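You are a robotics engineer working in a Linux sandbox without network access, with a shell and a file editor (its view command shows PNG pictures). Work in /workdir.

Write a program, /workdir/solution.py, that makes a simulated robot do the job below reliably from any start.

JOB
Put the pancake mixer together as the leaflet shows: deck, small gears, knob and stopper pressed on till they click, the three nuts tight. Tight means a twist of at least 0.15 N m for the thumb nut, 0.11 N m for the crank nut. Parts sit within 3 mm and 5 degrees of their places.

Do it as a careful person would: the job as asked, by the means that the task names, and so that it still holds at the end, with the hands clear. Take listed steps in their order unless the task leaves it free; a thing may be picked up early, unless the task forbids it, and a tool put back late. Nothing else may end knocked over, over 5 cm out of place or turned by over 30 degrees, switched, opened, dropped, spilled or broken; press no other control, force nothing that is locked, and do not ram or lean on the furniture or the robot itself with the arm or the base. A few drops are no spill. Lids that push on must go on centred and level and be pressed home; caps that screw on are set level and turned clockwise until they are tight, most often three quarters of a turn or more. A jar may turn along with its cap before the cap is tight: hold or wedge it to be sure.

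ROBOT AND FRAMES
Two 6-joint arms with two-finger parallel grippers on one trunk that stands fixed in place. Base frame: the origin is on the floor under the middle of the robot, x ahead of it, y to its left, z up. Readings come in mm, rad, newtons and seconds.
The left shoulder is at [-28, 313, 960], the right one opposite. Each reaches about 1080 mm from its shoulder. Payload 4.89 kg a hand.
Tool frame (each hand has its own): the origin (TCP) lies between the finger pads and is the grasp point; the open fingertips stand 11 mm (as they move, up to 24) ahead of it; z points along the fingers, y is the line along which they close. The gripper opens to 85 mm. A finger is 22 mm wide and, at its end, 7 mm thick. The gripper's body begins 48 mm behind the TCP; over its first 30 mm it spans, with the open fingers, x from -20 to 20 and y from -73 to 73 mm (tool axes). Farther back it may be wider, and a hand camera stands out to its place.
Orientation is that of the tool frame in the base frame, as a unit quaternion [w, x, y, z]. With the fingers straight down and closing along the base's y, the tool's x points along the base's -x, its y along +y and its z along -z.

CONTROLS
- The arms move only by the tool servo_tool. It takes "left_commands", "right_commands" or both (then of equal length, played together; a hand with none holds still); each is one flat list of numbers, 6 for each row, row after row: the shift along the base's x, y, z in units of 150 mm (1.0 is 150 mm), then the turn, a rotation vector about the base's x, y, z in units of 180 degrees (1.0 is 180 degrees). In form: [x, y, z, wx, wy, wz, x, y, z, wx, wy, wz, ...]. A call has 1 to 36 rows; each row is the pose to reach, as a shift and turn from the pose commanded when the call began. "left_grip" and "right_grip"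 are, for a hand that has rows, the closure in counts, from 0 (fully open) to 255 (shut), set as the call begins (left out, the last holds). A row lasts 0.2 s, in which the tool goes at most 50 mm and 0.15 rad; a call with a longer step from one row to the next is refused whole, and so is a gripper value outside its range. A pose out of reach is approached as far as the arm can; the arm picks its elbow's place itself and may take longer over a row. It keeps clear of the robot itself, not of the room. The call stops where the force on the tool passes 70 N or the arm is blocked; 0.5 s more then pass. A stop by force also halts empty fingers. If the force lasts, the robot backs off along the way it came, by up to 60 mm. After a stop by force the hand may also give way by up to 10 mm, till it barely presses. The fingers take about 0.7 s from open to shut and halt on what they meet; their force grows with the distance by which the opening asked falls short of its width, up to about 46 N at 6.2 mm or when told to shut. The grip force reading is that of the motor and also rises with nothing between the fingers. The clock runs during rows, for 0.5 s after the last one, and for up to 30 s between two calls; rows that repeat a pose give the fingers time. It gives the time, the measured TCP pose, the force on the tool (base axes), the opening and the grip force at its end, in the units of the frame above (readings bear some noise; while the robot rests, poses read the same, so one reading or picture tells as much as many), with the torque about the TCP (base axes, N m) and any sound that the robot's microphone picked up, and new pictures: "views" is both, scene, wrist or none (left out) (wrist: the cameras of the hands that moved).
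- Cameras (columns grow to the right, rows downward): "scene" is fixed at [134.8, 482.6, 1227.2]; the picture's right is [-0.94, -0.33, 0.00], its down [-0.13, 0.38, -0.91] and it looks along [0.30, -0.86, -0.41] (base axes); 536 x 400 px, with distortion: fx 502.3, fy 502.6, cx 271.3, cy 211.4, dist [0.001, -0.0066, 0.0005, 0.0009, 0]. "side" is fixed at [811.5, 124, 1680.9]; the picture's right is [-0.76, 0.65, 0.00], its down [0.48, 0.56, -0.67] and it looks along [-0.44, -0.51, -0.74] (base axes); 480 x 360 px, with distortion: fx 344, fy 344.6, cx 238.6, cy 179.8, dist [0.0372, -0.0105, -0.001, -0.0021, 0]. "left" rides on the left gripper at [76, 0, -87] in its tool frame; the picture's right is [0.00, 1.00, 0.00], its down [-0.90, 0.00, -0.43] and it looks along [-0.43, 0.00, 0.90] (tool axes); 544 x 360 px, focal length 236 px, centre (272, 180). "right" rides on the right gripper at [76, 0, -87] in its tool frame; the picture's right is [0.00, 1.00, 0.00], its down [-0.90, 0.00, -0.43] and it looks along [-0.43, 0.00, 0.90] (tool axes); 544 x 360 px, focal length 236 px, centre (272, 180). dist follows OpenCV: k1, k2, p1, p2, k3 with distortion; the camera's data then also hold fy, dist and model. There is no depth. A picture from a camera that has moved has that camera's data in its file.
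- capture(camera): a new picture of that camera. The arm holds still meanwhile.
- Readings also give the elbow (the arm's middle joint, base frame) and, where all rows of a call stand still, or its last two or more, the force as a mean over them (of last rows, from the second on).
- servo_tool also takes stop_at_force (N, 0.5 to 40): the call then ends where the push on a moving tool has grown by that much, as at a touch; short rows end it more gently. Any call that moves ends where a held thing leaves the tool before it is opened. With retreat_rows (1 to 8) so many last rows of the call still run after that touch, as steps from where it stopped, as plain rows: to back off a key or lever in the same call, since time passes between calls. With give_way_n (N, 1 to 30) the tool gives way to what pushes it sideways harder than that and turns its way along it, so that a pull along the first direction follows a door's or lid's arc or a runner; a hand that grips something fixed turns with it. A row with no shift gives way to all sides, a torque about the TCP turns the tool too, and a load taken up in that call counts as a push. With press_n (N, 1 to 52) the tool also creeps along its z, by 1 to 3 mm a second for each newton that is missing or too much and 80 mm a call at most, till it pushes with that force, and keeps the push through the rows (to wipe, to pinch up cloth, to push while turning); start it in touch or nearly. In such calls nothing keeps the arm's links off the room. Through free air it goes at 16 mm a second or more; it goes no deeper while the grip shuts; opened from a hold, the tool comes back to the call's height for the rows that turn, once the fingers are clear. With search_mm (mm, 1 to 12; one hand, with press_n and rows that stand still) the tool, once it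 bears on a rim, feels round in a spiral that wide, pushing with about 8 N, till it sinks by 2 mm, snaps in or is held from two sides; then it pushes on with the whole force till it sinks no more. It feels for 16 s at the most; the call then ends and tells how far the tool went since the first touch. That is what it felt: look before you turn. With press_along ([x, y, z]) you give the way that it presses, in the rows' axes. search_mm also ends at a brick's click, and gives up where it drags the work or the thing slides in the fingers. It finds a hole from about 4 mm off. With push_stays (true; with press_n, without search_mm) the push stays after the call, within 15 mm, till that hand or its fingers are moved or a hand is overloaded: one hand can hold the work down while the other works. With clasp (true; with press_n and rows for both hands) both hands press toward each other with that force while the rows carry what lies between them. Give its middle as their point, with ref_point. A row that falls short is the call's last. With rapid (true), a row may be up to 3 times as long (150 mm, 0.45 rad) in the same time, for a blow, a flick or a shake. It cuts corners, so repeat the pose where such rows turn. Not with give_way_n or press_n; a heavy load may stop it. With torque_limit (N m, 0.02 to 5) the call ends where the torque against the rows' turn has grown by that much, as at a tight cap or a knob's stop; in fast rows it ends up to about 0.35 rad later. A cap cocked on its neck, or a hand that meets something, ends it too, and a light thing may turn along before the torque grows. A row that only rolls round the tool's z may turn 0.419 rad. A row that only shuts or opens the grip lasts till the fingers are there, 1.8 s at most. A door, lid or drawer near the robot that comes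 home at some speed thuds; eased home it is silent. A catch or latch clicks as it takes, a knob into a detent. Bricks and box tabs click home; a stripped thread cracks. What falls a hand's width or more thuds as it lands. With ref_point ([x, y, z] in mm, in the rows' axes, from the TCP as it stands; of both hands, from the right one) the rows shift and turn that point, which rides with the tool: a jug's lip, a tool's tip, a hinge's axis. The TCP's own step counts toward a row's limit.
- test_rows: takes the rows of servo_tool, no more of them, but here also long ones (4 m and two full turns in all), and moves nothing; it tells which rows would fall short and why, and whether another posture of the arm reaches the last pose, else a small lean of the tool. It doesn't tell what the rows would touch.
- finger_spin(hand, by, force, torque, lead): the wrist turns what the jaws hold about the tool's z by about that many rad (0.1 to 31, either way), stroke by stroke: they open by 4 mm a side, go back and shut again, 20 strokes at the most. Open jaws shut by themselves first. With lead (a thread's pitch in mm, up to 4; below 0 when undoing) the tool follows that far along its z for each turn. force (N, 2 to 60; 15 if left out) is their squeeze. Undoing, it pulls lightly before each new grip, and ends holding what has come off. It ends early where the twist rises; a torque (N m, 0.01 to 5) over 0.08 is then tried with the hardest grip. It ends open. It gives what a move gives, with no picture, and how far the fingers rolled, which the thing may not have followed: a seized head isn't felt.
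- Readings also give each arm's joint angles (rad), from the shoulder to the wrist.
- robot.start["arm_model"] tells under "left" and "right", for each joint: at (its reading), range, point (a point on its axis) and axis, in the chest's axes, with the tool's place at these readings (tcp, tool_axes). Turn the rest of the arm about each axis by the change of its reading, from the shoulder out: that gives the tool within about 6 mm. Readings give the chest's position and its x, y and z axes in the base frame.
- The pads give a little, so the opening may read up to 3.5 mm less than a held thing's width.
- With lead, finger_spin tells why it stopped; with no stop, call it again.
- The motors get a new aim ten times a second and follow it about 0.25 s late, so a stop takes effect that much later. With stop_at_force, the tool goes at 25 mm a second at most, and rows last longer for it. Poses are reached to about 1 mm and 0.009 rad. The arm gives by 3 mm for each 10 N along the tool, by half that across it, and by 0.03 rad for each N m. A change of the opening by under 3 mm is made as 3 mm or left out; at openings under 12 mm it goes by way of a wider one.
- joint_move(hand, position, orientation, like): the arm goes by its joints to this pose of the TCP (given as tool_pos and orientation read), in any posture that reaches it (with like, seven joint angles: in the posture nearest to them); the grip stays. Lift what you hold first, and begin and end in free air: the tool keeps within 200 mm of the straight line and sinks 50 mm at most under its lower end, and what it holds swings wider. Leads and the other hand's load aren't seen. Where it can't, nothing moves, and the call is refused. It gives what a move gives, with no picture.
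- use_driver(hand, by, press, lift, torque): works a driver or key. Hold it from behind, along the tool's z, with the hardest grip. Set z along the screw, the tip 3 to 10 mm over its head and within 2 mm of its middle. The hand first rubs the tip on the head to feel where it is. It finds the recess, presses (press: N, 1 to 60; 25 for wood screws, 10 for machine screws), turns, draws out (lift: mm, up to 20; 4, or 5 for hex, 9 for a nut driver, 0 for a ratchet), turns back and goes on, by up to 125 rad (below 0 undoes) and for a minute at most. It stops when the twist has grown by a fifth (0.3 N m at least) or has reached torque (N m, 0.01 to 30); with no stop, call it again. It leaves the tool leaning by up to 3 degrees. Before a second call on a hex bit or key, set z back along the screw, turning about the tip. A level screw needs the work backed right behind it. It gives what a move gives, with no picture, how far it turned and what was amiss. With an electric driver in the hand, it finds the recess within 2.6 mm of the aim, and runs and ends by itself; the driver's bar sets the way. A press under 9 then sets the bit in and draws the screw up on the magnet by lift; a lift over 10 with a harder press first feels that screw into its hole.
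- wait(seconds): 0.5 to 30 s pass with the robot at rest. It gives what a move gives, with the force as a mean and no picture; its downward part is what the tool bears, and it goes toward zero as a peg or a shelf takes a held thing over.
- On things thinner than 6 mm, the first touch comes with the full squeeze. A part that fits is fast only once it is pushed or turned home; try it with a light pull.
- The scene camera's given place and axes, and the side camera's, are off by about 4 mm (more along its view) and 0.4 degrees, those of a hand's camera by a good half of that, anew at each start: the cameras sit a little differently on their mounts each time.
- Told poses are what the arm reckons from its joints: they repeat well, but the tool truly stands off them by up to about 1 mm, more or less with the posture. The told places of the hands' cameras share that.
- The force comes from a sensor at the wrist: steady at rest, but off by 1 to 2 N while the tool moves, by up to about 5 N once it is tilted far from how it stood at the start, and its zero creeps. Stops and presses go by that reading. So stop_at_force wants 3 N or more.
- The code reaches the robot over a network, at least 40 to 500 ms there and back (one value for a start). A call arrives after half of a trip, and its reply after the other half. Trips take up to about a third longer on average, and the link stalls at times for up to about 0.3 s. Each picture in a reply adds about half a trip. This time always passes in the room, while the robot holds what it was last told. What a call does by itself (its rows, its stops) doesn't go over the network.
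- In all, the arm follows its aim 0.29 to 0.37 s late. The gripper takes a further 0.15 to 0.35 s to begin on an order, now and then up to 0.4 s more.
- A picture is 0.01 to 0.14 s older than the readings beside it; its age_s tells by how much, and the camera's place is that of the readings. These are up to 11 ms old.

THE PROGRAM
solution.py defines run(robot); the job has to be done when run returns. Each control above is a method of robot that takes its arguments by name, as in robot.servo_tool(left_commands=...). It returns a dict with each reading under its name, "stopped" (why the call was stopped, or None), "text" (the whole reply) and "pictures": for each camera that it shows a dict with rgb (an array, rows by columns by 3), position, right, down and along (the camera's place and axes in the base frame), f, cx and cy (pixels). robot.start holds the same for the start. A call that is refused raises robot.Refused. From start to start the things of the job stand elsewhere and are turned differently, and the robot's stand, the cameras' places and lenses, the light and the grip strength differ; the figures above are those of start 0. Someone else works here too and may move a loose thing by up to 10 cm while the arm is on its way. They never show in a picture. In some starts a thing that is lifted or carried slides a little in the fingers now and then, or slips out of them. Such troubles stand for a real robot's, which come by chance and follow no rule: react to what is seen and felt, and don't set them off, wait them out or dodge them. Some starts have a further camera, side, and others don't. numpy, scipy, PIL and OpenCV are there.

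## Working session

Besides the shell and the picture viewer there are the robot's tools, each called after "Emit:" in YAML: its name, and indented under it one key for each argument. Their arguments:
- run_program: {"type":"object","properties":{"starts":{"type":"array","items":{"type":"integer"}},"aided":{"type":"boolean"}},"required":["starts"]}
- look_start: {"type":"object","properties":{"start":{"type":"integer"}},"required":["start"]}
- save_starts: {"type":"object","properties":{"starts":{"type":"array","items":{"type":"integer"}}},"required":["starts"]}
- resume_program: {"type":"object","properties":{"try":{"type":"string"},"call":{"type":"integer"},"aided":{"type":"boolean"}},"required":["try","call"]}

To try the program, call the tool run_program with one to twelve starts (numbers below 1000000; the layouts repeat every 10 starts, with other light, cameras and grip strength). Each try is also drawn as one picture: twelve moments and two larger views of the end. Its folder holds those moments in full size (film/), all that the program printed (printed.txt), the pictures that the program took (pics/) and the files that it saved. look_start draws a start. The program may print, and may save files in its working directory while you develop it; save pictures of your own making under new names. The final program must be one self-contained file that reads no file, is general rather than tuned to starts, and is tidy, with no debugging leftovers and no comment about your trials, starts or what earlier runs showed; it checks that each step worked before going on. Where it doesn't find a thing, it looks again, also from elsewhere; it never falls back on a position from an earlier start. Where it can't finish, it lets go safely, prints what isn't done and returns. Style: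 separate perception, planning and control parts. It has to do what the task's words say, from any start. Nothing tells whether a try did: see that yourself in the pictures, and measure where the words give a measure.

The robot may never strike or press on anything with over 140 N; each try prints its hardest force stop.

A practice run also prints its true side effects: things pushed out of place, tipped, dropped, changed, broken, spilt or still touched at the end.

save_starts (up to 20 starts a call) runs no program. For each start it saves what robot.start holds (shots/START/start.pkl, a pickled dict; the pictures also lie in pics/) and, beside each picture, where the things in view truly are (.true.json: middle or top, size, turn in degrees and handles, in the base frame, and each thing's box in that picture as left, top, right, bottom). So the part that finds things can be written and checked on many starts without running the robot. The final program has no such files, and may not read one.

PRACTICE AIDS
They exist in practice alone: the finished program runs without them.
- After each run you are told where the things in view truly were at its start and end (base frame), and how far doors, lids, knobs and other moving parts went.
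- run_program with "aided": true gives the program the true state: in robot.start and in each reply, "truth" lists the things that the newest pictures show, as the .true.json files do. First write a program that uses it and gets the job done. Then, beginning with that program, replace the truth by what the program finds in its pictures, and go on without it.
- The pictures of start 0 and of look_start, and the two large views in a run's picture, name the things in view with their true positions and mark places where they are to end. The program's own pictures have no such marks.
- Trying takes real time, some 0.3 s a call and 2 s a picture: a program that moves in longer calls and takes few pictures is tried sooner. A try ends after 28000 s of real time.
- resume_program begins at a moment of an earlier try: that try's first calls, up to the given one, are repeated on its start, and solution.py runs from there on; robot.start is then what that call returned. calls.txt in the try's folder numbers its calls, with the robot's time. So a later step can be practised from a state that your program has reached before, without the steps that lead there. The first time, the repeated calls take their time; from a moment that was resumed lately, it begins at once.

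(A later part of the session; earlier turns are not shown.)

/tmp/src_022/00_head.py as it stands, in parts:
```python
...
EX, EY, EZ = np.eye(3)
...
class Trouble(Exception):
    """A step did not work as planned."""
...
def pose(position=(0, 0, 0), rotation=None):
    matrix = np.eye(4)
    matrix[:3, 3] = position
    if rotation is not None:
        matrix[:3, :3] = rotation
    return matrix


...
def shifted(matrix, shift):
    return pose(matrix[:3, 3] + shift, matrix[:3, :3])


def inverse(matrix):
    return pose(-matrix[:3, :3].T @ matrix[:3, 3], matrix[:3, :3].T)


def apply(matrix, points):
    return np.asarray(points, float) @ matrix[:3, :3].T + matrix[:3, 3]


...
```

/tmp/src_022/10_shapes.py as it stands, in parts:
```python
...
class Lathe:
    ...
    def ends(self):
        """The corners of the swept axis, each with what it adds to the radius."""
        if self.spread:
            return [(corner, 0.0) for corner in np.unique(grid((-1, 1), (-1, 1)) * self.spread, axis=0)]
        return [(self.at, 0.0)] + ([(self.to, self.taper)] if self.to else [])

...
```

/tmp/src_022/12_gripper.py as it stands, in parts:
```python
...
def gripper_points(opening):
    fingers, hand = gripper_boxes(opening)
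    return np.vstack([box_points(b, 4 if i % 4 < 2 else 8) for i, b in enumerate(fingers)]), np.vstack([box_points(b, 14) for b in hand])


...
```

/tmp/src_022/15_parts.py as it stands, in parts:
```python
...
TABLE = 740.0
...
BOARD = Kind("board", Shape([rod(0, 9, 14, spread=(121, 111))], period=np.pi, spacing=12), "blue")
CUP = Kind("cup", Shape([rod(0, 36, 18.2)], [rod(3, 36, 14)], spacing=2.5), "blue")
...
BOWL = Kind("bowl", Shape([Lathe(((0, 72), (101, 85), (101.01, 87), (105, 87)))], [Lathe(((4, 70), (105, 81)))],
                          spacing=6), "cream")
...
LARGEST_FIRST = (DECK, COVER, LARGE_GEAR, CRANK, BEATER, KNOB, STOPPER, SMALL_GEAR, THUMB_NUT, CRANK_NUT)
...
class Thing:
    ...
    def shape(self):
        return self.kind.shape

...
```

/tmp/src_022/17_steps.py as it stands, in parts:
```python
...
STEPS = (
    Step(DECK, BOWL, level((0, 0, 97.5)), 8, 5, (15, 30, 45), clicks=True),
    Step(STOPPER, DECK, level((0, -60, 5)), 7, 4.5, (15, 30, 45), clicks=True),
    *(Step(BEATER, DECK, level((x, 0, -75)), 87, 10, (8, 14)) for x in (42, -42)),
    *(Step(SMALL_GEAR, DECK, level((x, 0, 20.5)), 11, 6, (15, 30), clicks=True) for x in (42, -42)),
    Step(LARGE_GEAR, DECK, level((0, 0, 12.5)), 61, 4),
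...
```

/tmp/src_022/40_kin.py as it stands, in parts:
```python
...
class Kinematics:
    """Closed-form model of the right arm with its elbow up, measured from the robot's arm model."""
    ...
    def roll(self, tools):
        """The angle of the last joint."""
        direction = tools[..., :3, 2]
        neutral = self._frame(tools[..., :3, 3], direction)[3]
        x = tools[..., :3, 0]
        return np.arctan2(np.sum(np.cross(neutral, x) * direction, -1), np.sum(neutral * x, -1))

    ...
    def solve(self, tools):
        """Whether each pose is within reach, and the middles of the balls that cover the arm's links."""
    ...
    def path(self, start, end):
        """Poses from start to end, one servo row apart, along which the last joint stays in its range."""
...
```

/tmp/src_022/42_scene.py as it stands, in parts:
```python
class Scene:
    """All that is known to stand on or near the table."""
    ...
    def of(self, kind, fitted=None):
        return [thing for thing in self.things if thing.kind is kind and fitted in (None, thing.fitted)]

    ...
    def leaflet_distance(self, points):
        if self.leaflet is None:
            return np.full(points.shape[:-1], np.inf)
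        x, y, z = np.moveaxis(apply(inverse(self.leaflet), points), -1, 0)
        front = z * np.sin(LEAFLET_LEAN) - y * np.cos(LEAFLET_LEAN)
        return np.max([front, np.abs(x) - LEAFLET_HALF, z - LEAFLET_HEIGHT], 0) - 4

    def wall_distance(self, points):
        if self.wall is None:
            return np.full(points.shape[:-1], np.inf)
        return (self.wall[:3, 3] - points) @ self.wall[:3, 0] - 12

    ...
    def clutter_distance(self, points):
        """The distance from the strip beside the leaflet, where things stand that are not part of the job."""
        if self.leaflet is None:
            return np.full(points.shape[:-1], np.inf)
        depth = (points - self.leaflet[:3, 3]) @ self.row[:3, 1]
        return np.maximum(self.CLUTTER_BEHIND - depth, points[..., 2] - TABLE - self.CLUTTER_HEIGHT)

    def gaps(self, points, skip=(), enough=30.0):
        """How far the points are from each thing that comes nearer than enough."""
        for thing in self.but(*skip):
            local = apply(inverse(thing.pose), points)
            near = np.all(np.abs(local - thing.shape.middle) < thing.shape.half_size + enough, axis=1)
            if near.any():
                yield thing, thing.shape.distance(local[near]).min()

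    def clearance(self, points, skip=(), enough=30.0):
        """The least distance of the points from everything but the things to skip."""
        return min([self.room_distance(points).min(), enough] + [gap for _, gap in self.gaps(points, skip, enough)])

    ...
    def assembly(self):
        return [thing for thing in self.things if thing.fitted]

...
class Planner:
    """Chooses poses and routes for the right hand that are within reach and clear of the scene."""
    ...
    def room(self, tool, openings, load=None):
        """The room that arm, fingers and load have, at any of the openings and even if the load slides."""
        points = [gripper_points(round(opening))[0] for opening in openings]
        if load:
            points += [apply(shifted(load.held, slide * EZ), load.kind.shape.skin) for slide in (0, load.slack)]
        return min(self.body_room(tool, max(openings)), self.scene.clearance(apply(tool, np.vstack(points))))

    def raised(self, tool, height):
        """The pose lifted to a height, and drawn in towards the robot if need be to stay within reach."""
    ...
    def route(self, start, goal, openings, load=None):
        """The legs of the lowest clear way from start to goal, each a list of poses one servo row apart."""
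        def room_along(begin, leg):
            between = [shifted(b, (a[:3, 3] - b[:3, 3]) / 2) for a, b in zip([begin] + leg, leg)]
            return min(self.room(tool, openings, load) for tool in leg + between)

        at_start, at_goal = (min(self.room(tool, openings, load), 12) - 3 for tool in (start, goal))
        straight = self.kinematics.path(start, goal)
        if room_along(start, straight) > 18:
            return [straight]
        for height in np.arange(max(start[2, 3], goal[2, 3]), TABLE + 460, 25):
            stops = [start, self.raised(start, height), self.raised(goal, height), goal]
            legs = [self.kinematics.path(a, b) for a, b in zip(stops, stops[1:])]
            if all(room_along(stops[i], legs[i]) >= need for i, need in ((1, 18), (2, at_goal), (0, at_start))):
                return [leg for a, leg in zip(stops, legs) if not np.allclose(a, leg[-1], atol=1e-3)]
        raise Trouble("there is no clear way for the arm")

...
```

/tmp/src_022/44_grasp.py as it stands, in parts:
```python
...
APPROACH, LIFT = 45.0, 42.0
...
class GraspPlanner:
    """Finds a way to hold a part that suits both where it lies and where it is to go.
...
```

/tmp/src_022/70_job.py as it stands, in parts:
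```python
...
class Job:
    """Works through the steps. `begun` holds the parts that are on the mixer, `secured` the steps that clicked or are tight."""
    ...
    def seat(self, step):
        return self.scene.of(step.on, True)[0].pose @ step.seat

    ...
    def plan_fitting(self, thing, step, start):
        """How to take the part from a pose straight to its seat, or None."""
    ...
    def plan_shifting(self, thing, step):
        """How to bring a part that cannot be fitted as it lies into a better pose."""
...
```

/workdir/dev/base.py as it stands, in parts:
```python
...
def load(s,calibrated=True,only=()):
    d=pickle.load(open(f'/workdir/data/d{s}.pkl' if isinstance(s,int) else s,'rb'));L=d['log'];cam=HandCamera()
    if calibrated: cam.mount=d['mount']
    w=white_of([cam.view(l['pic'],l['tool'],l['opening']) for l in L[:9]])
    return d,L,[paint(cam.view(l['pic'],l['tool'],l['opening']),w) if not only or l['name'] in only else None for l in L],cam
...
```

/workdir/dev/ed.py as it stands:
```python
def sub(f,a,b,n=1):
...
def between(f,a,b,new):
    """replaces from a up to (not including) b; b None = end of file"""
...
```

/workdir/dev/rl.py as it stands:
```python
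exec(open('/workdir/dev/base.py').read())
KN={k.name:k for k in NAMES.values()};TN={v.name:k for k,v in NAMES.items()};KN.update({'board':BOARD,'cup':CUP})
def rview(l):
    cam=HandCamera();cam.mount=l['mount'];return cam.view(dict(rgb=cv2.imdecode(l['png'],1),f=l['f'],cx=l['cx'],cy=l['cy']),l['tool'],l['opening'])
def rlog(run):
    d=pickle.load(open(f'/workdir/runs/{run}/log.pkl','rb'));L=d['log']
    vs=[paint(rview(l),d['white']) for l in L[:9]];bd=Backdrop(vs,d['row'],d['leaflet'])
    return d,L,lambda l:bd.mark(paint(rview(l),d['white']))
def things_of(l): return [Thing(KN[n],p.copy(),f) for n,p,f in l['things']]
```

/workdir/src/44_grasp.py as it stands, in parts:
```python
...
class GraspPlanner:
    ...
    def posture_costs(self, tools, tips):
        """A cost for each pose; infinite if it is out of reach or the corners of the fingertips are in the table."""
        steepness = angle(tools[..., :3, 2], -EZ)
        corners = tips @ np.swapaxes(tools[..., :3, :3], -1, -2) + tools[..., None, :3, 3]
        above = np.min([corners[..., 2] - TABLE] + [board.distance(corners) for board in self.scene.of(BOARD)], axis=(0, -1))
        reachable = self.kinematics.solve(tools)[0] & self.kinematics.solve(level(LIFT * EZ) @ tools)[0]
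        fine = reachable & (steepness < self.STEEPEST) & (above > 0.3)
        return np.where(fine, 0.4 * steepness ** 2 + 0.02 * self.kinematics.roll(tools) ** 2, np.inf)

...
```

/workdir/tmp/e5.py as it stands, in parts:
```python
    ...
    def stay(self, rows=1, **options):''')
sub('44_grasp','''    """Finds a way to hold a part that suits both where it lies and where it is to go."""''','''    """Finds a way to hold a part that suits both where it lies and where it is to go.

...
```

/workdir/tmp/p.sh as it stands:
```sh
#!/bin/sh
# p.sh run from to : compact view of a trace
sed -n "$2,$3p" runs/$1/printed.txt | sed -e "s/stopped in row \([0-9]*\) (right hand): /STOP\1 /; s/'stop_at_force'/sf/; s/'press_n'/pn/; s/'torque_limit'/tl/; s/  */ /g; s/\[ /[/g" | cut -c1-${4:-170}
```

```bash
cd /workdir && cat > dev/st.py <<'EOF'
exec(open('/workdir/dev/rl.py').read())
import io
KINDS=[BOARD,CUP,BOWL,*LARGEST_FIRST]
class Un(pickle.Unpickler):
    def persistent_load(s,p):
        if p[0]=='k': return KINDS[p[1]]
        if p[0]=='s': return STEPS[p[1]]
        if not hasattr(s,'seen'): s.seen={}
        return s.seen.setdefault(p[1],Thing(KINDS[p[2]],np.array(p[3]),p[4]))
def state(run,nc):
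    old=pickle.load(open('/workdir/runs/%s/state.pkl'%run,'rb'))
    ss=[Un(io.BytesIO(v)).load() for v in old['states'].values()]
    s=[x for x in ss if x['nc']<=nc][-1]
    j=Job.__new__(Job);j.scene=Scene();vars(j.scene).update(s['scene']);kin=Kinematics(old['start'])
    j.planner=Planner(kin,j.scene);j.grasps=GraspPlanner(j.planner,lambda t:False);j.begun,j.done=s['begun'],s['done']
    return j,kin,s
EOF
cat > dev/t27.py <<'EOF'
exec(open('/workdir/dev/st.py').read())
np.set_printoptions(precision=1,suppress=True,linewidth=200)
def explain(j,tool,openings,load=None):
    sc=j.scene;ok,links=j.planner.kinematics.solve(tool)
    hand=apply(tool,gripper_points(round(max(openings)))[1]);f=np.vstack([apply(tool,gripper_points(round(o))[0]) for o in openings])
    return 'ok %d links wall %.0f leaf %.0f clut %.0f things %s | hand wall %.0f leaf %.0f clut %.0f %s| fing %.0f'%(ok,sc.wall_distance(links).min()-66,sc.leaflet_distance(links).min()-66,sc.clutter_distance(links).min()-66,[(t.kind.name,round(g-66)) for t,g in sc.gaps(links,(),90)],sc.wall_distance(hand).min()-4,sc.leaflet_distance(hand).min()-4,sc.clutter_distance(hand).min(),[(t.kind.name,round(g-4)) for t,g in sc.gaps(hand,(),25)],sc.clearance(f))
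def dbg(j,start,goal,openings,load=None):
    P=j.planner;kin=P.kinematics
    print('start',start[:3,3],start[:3,2]*100,'roll %.2f'%kin.roll(start),P.room(start,openings,load));print('goal',goal[:3,3],goal[:3,2]*100,'roll %.2f'%kin.roll(goal),P.room(goal,openings,load))
    for h in np.arange(max(start[2,3],goal[2,3]),TABLE+460,75):
        stops=[start,P.raised(start,h),P.raised(goal,h),goal]
        for i in range(3):
            leg=kin.path(stops[i],stops[i+1]);r=[P.room(t,openings,load) for t in leg];k=int(np.argmin(r))
            print(' h %.0f leg %d min %.1f at %d/%d'%(h,i,r[k],k,len(r)),explain(j,leg[k],openings) if r[k]<18 else '')
run,nc=sys.argv[1],int(sys.argv[2])
j,kin,s=state(run,nc);L=pickle.load(open(f'/workdir/runs/{run}/log.pkl','rb'))['log']
l=[l for l in L if l['n']<=nc][-1];nx=[l for l in L if l['n']>nc][0]
step=STEPS[len(j.done)];print(step.kind.name,l['name'],l['n'],nx['name'],nx['n'])
j.scene.things=things_of(nx) if nx['load'] is None else things_of(l)
thing=j.scene.of(step.kind,False)[0]
tr=j.plan_fitting(thing,step,thing.pose) or j.plan_shifting(thing,step)
tool=thing.pose@inverse(tr.load.held)
if len(sys.argv)>3:
    j.scene.things.remove(thing);top=max(o.pose[2,3]+o.shape.height for o in j.scene.assembly())
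    g=shifted(tr.goal,(top+14+tr.load.slack-j.seat(step)[2,3])*EZ)@inverse(tr.load.held)
    dbg(j,shifted(tool,LIFT*EZ),g,[tr.load.band.width],tr.load)
else: dbg(j,l['tool'],tool@pose((0,0,-APPROACH)),[85,tr.opening])
EOF
cd dev && python3 t27.py 022_start52 602; python3 t27.py 022_start43 660; python3 t27.py 022_start60 552 carry
```

```text
crank arm inspect 602 view_assembly 604
start [ 442.7 -916.9  842.9] [  -0.3    0.6 -100. ] roll -2.70 30.0
goal [ 472.3 -941.8  820.8] [ -3.7  38.5 -92.2] roll 0.10 2.489729276788509
 h 843 leg 0 min 30.0 at 0/1 
 h 843 leg 1 min 2.5 at 22/23 ok 1 links wall 2 leaf 254 clut 237 things [] | hand wall 55 leaf 229 clut 234 []| fing 30
 h 843 leg 2 min 2.5 at 0/1 ok 1 links wall 2 leaf 254 clut 237 things [] | hand wall 55 leaf 229 clut 234 []| fing 30
 h 918 leg 0 min 30.0 at 0/2 
 h 918 leg 1 min 2.5 at 22/23 ok 1 links wall 2 leaf 254 clut 237 things [] | hand wall 55 leaf 229 clut 234 []| fing 30
 h 918 leg 2 min 2.5 at 0/3 ok 1 links wall 2 leaf 254 clut 237 things [] | hand wall 55 leaf 229 clut 234 []| fing 30
 h 993 leg 0 min 30.0 at 0/4 
 h 993 leg 1 min 2.5 at 22/23 ok 1 links wall 2 leaf 280 clut 237 things [] | hand wall 55 leaf 245 clut 234 []| fing 30
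 h 993 leg 2 min 2.5 at 0/5 ok 1 links wall 2 leaf 263 clut 237 things [] | hand wall 55 leaf 235 clut 234 []| fing 30
 h 1068 leg 0 min 30.0 at 0/6 
 h 1068 leg 1 min 2.5 at 22/23 ok 1 links wall 2 leaf 317 clut 241 things [] | hand wall 55 leaf 268 clut 234 []| fing 30
 h 1068 leg 2 min 2.5 at 0/6 ok 1 links wall 2 leaf 296 clut 239 things [] | hand wall 55 leaf 255 clut 234 []| fing 30
 h 1143 leg 0 min 30.0 at 0/8 
 h 1143 leg 1 min 2.5 at 22/23 ok 1 links wall 2 leaf 354 clut 287 things [] | hand wall 55 leaf 305 clut 248 []| fing 30
 h 1143 leg 2 min 2.5 at 0/8 ok 1 links wall 2 leaf 334 clut 247 things [] | hand wall 55 leaf 285 clut 235 []| fing 30
knob inspect 660 view_assembly 662
start [ 568.6 -802.1  835.2] [  -0.4    0.1 -100. ] roll 2.70 30.0
goal [ 563.8 -836.   815.2] [ 19.7  52.6 -82.7] roll 0.77 17.605510513859656
 h 835 leg 0 min 30.0 at 0/1 
 h 835 leg 1 min 17.6 at 13/14 ok 1 links wall 18 leaf 200 clut 159 things [] | hand wall 85 leaf 183 clut 130 []| fing 30
 h 835 leg 2 min 17.6 at 0/1 ok 1 links wall 18 leaf 190 clut 159 things [] | hand wall 85 leaf 182 clut 130 []| fing 29
 h 910 leg 0 min 30.0 at 0/2 
 h 910 leg 1 min 17.6 at 13/14 ok 1 links wall 18 leaf 237 clut 159 things [] | hand wall 85 leaf 192 clut 130 []| fing 30
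 h 910 leg 2 min 17.6 at 0/3 ok 1 links wall 18 leaf 221 clut 159 things [] | hand wall 85 leaf 188 clut 130 []| fing 30
 h 985 leg 0 min 30.0 at 0/4 
 h 985 leg 1 min 17.6 at 13/14 ok 1 links wall 18 leaf 274 clut 159 things [] | hand wall 85 leaf 210 clut 130 []| fing 30
 h 985 leg 2 min 17.6 at 0/5 ok 1 links wall 18 leaf 257 clut 159 things [] | hand wall 85 leaf 200 clut 130 []| fing 30
 h 1060 leg 0 min 30.0 at 0/6 
 h 1060 leg 1 min 17.6 at 13/14 ok 1 links wall 18 leaf 311 clut 190 things [] | hand wall 85 leaf 247 clut 153 []| fing 30
 h 1060 leg 2 min 17.6 at 0/6 ok 1 links wall 18 leaf 291 clut 159 things [] | hand wall 85 leaf 227 clut 133 []| fing 30
 h 1135 leg 0 min 30.0 at 0/8 
 h 1135 leg 1 min 17.6 at 13/14 ok 1 links wall 18 leaf 348 clut 265 things [] | hand wall 85 leaf 284 clut 228 []| fing 30
 h 1135 leg 2 min 17.6 at 0/8 ok 1 links wall 18 leaf 328 clut 225 things [] | hand wall 85 leaf 264 clut 188 []| fing 30
crank arm inspect 551 is_still_there 554
start [ 355.8 -777.8  815.5] [  -0.    0. -100.] roll -0.12 15.25296732230754
goal [ 429.  -408.2  975.8] [  -0.    0. -100.] roll -2.95 18.438800769425324
 h 976 leg 0 min 30.0 at 0/4 
 h 976 leg 1 min 14.0 at 26/29 ok 1 links wall 458 leaf 269 clut 190 things [] | hand wall 538 leaf 220 clut 167 []| fing 30
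 h 976 leg 2 min 18.4 at 0/1 
 h 1051 leg 0 min 30.0 at 0/6 
 h 1051 leg 1 min 30.0 at 0/29 
 h 1051 leg 2 min 18.4 at 1/2 
 h 1126 leg 0 min 30.0 at 0/8 
 h 1126 leg 1 min 30.0 at 0/29 
 h 1126 leg 2 min 18.4 at 3/4 
```

```bash
cd /workdir && python3 - <<'EOF'
import sys;sys.path.insert(0,'dev')
from ed import *
between('42_scene','        for height in np.arange(max(start[2, 3], goal[2, 3]), TABLE + 460, 25):','        raise Trouble("there is no clear way for the arm")','@@X@@')
EOF
cat dev/ed.py; grep -n "@@X@@" -B6 -A4 src/42_scene.py
```

```text
def sub(f,a,b,n=1):
    f='/workdir/'+(f if '/' in f else 'src/'+f+'.py');s=open(f).read(); assert a in s,(f,a); open(f,'w').write(s.replace(a,b) if n==0 else s.replace(a,b,n))
def between(f,a,b,new):
    """replaces from a up to (not including) b; b None = end of file"""
    f='/workdir/'+(f if '/' in f else 'src/'+f+'.py');s=open(f).read(); i=s.index(a); j=len(s) if b is None else s.index(b,i+len(a)); open(f,'w').write(s[:i]+new+s[j:])
109-            return min(self.room(tool, openings, load) for tool in leg + between)
110-
111-        at_start, at_goal = (min(self.room(tool, openings, load), 12) - 3 for tool in (start, goal))
112-        straight = self.kinematics.path(start, goal)
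113-        if room_along(start, straight) > 18:
114-            return [straight]
115:@@X@@        raise Trouble("there is no clear way for the arm")
116-
117-    def viewpoints(self, mount, now, target, distance, count, spread=12.0, leans=(0.0, 0.35, 0.7), skip=()):
118-        """Tool poses from which the camera sees the target from different sides, in a handy order."""
119-        kinematics = self.kinematics
```

```bash
cd /workdir && tmp/p.sh 022_start56 1 32 200; echo ...; tmp/p.sh 022_start56 64 112 200
```

```text
[119 #50] stock [('deck', 0), ('cover', 0), ('large gear', 0), ('crank arm', 0), ('beater', 0), ('beater', 86), ('knob', 2), ('stopper', 0), ('small gear', 89), ('small gear', 35), ('thumb nut', 22), 
[168 #56] assembly False 3 moved [0.0, 0.0] 0.0 q 0.11 true -0.9 +3.7 -0.5 tilt 0 yaw -174
[168 #56] assembly True 3 moved [0.6, 3.4] 15.0 q 0.33 true -1.5 +0.3 -0.5 tilt 0 yaw -174
[168 #56] ADVANCE deck (resume call 57)
[186 #62] inspect True deck [502.2 -248.6 785.1] tilt 0.0 yaw 170.6 | true -1.2 -1.4 -0.1 tilt 0 yaw 171 merits [113.5]
[186 #62] take deck band 0 pitch 0 off 0 depth 15.0 open 26 goal [403.5 -555.3 837.5] tilt 0
[201 #67] take {} [501.7 -249.2 788. ] roll -0.01 F [0.5 1.1 0.5] tq 0.020 op 11.6 
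[210 #71] SLID 42.9 deck [404.1 -554.7 890.2] tilt 0.6 yaw 120.2 | true -1.1 +0.7 +0.8 tilt 0 yaw 120
Trying again: the deck has slid in the fingers.
[227 #78] put_down {sf: 5.0} [500.9 -249.3 830.6] roll -0.01 F [0.1 1.1 -0.5] tq 0.000 op 11.6 STOP8 the for 
[250 #86] assembly False 3 moved [0.0, 0.0] 0.0 q 0.32 true -1.5 +0.3 -0.5 tilt 0 yaw -174
[250 #86] assembly True 3 moved [0.1, 0.0] 0.0 q 0.32 true -1.6 +0.3 -0.5 tilt 0 yaw -174
[250 #86] ADVANCE deck (resume call 87)
[269 #92] inspect True deck [501.1 -248.4 785.1] tilt 0.0 yaw 170.7 | true -1.1 -1.6 -0.1 tilt 0 yaw 171 merits [114.]
[269 #92] take deck band 0 pitch 0 off 0 depth 15.0 open 26 goal [403.6 -555.3 837.5] tilt 0
[283 #97] take {} [501.4 -248.6 787.3] roll -0.02 F [-0.7 1.3 1.2] tq -0.030 op 11.6 
[302 #105] lower_into {sf: 5.0} [403.7 -555.1 877.6] roll 0.04 F [0.7 1.1 -0.7] tq 0.010 op 11.6 STOP12 the fo 
[302 #105] at [0.5 0.1 1.2]
[304 #106] press {pn: 15} [403.6 -555. 877.3] roll 0.04 F [-3.4 3.6 21.6] tq 0.030 op 11.6 
[306 #107] press {pn: 30} [403.3 -555.3 876.4] roll 0.04 F [-5. 5.1 29.2] tq 0.030 op 11.6 heard: snap
[308 #108] lowered [0.2 -0.3 0. ]
[333 #117] on seat True deck [403.2 -554.9 873.8] tilt 0.2 yaw 119.7 | true -1.2 -0.1 +0.2 tilt 0 yaw 120 q 0.49 in deck [-0. -0. 0.] 0.0
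[333 #117] CHECK deck True
The deck is in place.
[333 #117] ADVANCE stopper (resume call 118)
[352 #123] inspect True stopper [326.3 -263.9 760.2] tilt 0.0 yaw -0.2 | true -0.3 -1.1 -0.2 tilt 0 yaw 135 merits [103.2]
[352 #124] take stopper band 0 pitch 0 off 0 depth 5.5 open 30 goal [455.3 -525. 842.5] tilt 0
[366 #129] take {} [326.6 -263.8 783.8] roll 0.09 F [0.2 1.3 0.2] tq 0.010 op 16.0 
[373 #133] SLID 1.5 stopper [455.4 -525. 948.7] tilt 2.5 yaw -30.1 | true -0.4 -0.0 -1.7 tilt 0 yaw 106
[379 #135] SLID 2.1 stopper [456.1 -525.2 864.7] tilt 2.3 yaw -30.1 | true -1.1 +0.2 +1.3 tilt 3 yaw 106
[383 #137] lower_into {sf: 5.0} [455.5 -525. 883. ] roll -0.06 F [0.5 1.3 0.2] tq -0.010 op 16.0 STOP6 the for 
[383 #137] at [-0.2 0. 4.7]
...
[657 #242] assembly True 3 moved [0.4, -0.4] -0.1 q 0.46 true -1.9 -0.0 -0.0 tilt 0 yaw 120
[657 #242] on seat True beater [424.5 -591.5 814.2] tilt 0.9 yaw 14.7 | true -1.5 +0.5 +0.8 tilt 0 yaw -60 q 0.54 in deck [-42.8 0.3 -76.3] -105.0
[657 #242] CHECK beater True
The beater is in place.
[657 #242] ADVANCE small gear (resume call 243)
[676 #248] inspect True small gear [452.7 -400.6 751.4] tilt 89.2 yaw 0.6 | true +0.3 -0.4 -0.4 tilt 90 yaw -179 merits [84.4]
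[676 #248] take small gear band 0 pitch 90 off 4 depth 7.0 open 37 goal [508.4 -362.6 764.5] tilt 91
[695 #253] take {} [454.1 -405.7 767.7] roll 1.24 F [0.5 0.4 -0.4] tq 0.030 op 22.0 
[708 #258] SLID 7.1 small gear [506.9 -356.6 799.7] tilt 89.8 yaw -164.8 | true -2.9 +0.6 +47.3 tilt 92 yaw -2
[720 #263] ADVANCE small gear (resume call 264)
[737 #269] inspect True small gear [503.9 -355.4 759.9] tilt 87.9 yaw 17.3 | true -0.9 -0.6 +1.1 tilt 90 yaw 16 merits [84.9]
[737 #269] take small gear band 1 pitch 30 off -4 depth 3.0 open 37 goal [508.2 -358.3 751.7] tilt 0
[759 #275] take {} [498.5 -337.4 774.4] roll -1.45 F [1.9 3.8 -1.3] tq -0.340 op 22.8 
[774 #281] put_down {sf: 5.0} [495.8 -353.2 784.4] roll 0.24 F [0.3 2.9 -1.2] tq -0.160 op 0.0 STOP9 the for 
Trying again: the small gear has slipped out of the fingers.
[795 #287] assembly True 3 moved [-0.8, 0.5] -0.1 q 0.45 true -1.1 -0.6 -0.0 tilt 0 yaw 120
[795 #287] on seat False small gear [382.4 -517. 864.2] tilt 0.0 yaw -90.5 | true +128.6 +157.0 -109.2 tilt 0 yaw -9 q 0.12 in deck [42. 0. 20.5] 150.0
[795 #287] ADVANCE small gear (resume call 288)
[814 #293] inspect True small gear [311.8 -115.9 750. ] tilt 34.1 yaw 10.6 | true +0.2 -1.1 +1.0 tilt 35 yaw -17 merits [73.6]
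[814 #296] take small gear band 1 pitch 0 off -4 depth 7.0 open 37 goal [424.5 -149.4 751.7] tilt 0
[835 #302] take {} [309. -108.6 769.8] roll -1.12 F [1.9 3. -1. ] tq -0.220 op 22.8 
[851 #309] put_down {sf: 5.0} [420.5 -150.7 775.4] roll -0.03 F [-0.3 1.3 -0.3] tq 0.030 op 22.4 STOP9 the for 
[854 #311] on seat False small gear [382.4 -517. 864.2] tilt 0.0 yaw -90.5 | true +128.6 +157.0 -109.2 tilt 0 yaw -9 q 0.12 in deck [42. 0. 20.5] 150.0
[854 #311] ADVANCE small gear (resume call 312)
[873 #317] inspect True small gear [423.5 -149. 754.8] tilt 0.0 yaw 0.3 | true +0.5 -1.0 +0.2 tilt 0 yaw -120 merits [93.1]
[873 #319] take small gear band 0 pitch 0 off 0 depth 4.5 open 37 goal [382.4 -517.9 858. ] tilt 0
[891 #324] take {} [424.3 -149. 773.6] roll 0.07 F [0. 1.1 -0.2] tq 0.040 op 22.0 
[899 #328] SLID 2.2 small gear [381.7 -517.6 943.5] tilt 0.2 yaw -75.4 | true -0.7 -0.4 +0.5 tilt 0 yaw 165
[909 #332] lower_into {sf: 5.0} [382.5 -517.6 888.4] roll 0.34 F [0.6 0.6 -0.5] tq 0.030 op 22.0 STOP10 the fo 
[909 #332] at [0.4 0.3 7.5]
[911 #333] press {pn: 7} [382.5 -517.7 882.7] roll 0.34 F [-1.5 2. 7.5] tq 0.010 op 22.0 
[915 #335] press {pn: 15} [382.5 -517.4 882.7] roll 0.34 F [-1.9 2.6 13.8] tq 0.050 op 22.0 
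[917 #336] press {pn: 30} [382.5 -517.4 882.6] roll 0.35 F [-4.6 2.2 29.5] tq 0.040 op 22.0 
[918 #337] lowered [0.3 0.4 1.8]
[941 #346] assembly True 3 moved [-0.0, -0.0] -0.2 q 0.43 true -1.1 -0.5 -0.0 tilt 0 yaw 120
[941 #346] on seat True small gear [382.7 -516.7 864.5] tilt 1.1 yaw -75.4 | true -0.7 -1.3 +0.5 tilt 0 yaw 165 q 0.59 in deck [42.2 -0.7 20.8] 165.1
[941 #346] CHECK small gear False
[941 #346] ADVANCE small gear (resume call 347)
[948 #347] push {} [382.5 -517.9 919.6] roll -0.00 F [0.5 1.2 0. ] tq 0.030 op 0.0 
[951 #348] push {sf: 5.0} [382.5 -517.9 895.8] roll -0.00 F [1. 1.5 0.7] tq 0.020 op 0.0 STOP12 the fo 
[953 #349] press {pn: 25} [382.6 -517.9 894.7] roll -0.00 F [-4.5 3.8 24.3] tq 0.010 op 0.0 heard: snap
[972 #357] assembly False 3 moved [0.0, 0.0] 0.0 q 0.42 true -1.1 -0.5 -0.0 tilt 0 yaw 120
[972 #357] assembly True 3 moved [0.6, 0.2] 0.0 q 0.33 true -1.7 -0.7 -0.0 tilt 0 yaw 120
[972 #357] on seat True small gear [382.9 -517.2 863.6] tilt 2.9 yaw -75.5 | true -0.9 -0.8 +0.4 tilt 0 yaw 165 q 0.56 in deck [41.4 0. 20. ] 165.0
[972 #357] CHECK small gear True
The small gear is in place.
[972 #357] on seat False small gear [424.4 -590. 864.2] tilt 0.0 yaw -90.5 | true -42.4 +72.0 -0.2 tilt 0 yaw 165 q 0.09 in deck [-42. -0. 20.5] 150.0
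[972 #357] ADVANCE small gear (resume call 358)
[1014 #371] inspect True small gear [511.8 -359.8 754.8] tilt 0.0 yaw 21.2 | true -0.8 -0.2 +0.2 tilt 0 yaw -9 merits [100.5]
```

```bash
cd /workdir && python3 - <<'EOF'
import sys;sys.path.insert(0,'dev')
from ed import *
sub('42_scene','@@X@@','''        heights = np.arange(max(start[2, 3], goal[2, 3]), TABLE + 460, 25)
        for height, aloft in [(height, 18) for height in heights] + [(height, min(at_start, at_goal)) for height in heights[:-5:-1]]:
            stops = [start, self.raised(start, height), self.raised(goal, height), goal]
            legs = [self.kinematics.path(a, b) for a, b in zip(stops, stops[1:])]
            if all(room_along(stops[i], legs[i]) >= need for i, need in ((1, max(aloft, -3)), (2, at_goal), (0, at_start))):
                return [leg for a, leg in zip(stops, legs) if not np.allclose(a, leg[-1], atol=1e-3)]
''')
sub('42_scene','''        """The legs of the lowest clear way from start to goal, each a list of poses one servo row apart."""''','''        """The legs of a way from start to goal, each a list of poses one servo row apart.

        It is the lowest way with ample room, or else a high one that is hardly tighter than its ends.
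        """''')
sub('44_grasp','''        fine = reachable & (steepness < self.STEEPEST) & (above > 0.3)
        return np.where(fine, 0.4 * steepness ** 2 + 0.02 * self.kinematics.roll(tools) ** 2, np.inf)''','''        rolls = np.abs(self.kinematics.roll(tools))
        fine = reachable & (steepness < self.STEEPEST) & (above > 0.3) & (rolls < self.kinematics.roll_limit - 0.08)
        return np.where(fine, 0.4 * steepness ** 2 + 0.02 * rolls ** 2, np.inf)''')
EOF
sed -n 100,126p src/42_scene.py; python3 -c "
import pickle;s=pickle.load(open('/workdir/shots/0/start.pkl','rb'));print(s['arm_model']['right']['range'])"
```

```text
            above = shifted(tool, max(height - tool[2, 3], 0) * EZ + pull * inward)
            if self.kinematics.solve(above)[0]:
                break
        return above

    def route(self, start, goal, openings, load=None):
        """The legs of a way from start to goal, each a list of poses one servo row apart.

        It is the lowest way with ample room, or else a high one that is hardly tighter than its ends.
        """
        def room_along(begin, leg):
            between = [shifted(b, (a[:3, 3] - b[:3, 3]) / 2) for a, b in zip([begin] + leg, leg)]
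            return min(self.room(tool, openings, load) for tool in leg + between)

        at_start, at_goal = (min(self.room(tool, openings, load), 12) - 3 for tool in (start, goal))
        straight = self.kinematics.path(start, goal)
        if room_along(start, straight) > 18:
            return [straight]
        heights = np.arange(max(start[2, 3], goal[2, 3]), TABLE + 460, 25)
        for height, aloft in [(height, 18) for height in heights] + [(height, min(at_start, at_goal)) for height in heights[:-5:-1]]:
            stops = [start, self.raised(start, height), self.raised(goal, height), goal]
            legs = [self.kinematics.path(a, b) for a, b in zip(stops, stops[1:])]
            if all(room_along(stops[i], legs[i]) >= need for i, need in ((1, max(aloft, -3)), (2, at_goal), (0, at_start))):
                return [leg for a, leg in zip(stops, legs) if not np.allclose(a, leg[-1], atol=1e-3)]
        raise Trouble("there is no clear way for the arm")

    def viewpoints(self, mount, now, target, distance, count, spread=12.0, leans=(0.0, 0.35, 0.7), skip=()):
[[-2.96706, 2.96706], [-1.65806, 1.95477], [0.0, 0.0], [0.03491, 2.86234], [-1.15192, 4.76475], [-2.96706, 2.96706], [-3.05433, 3.05433]]
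```

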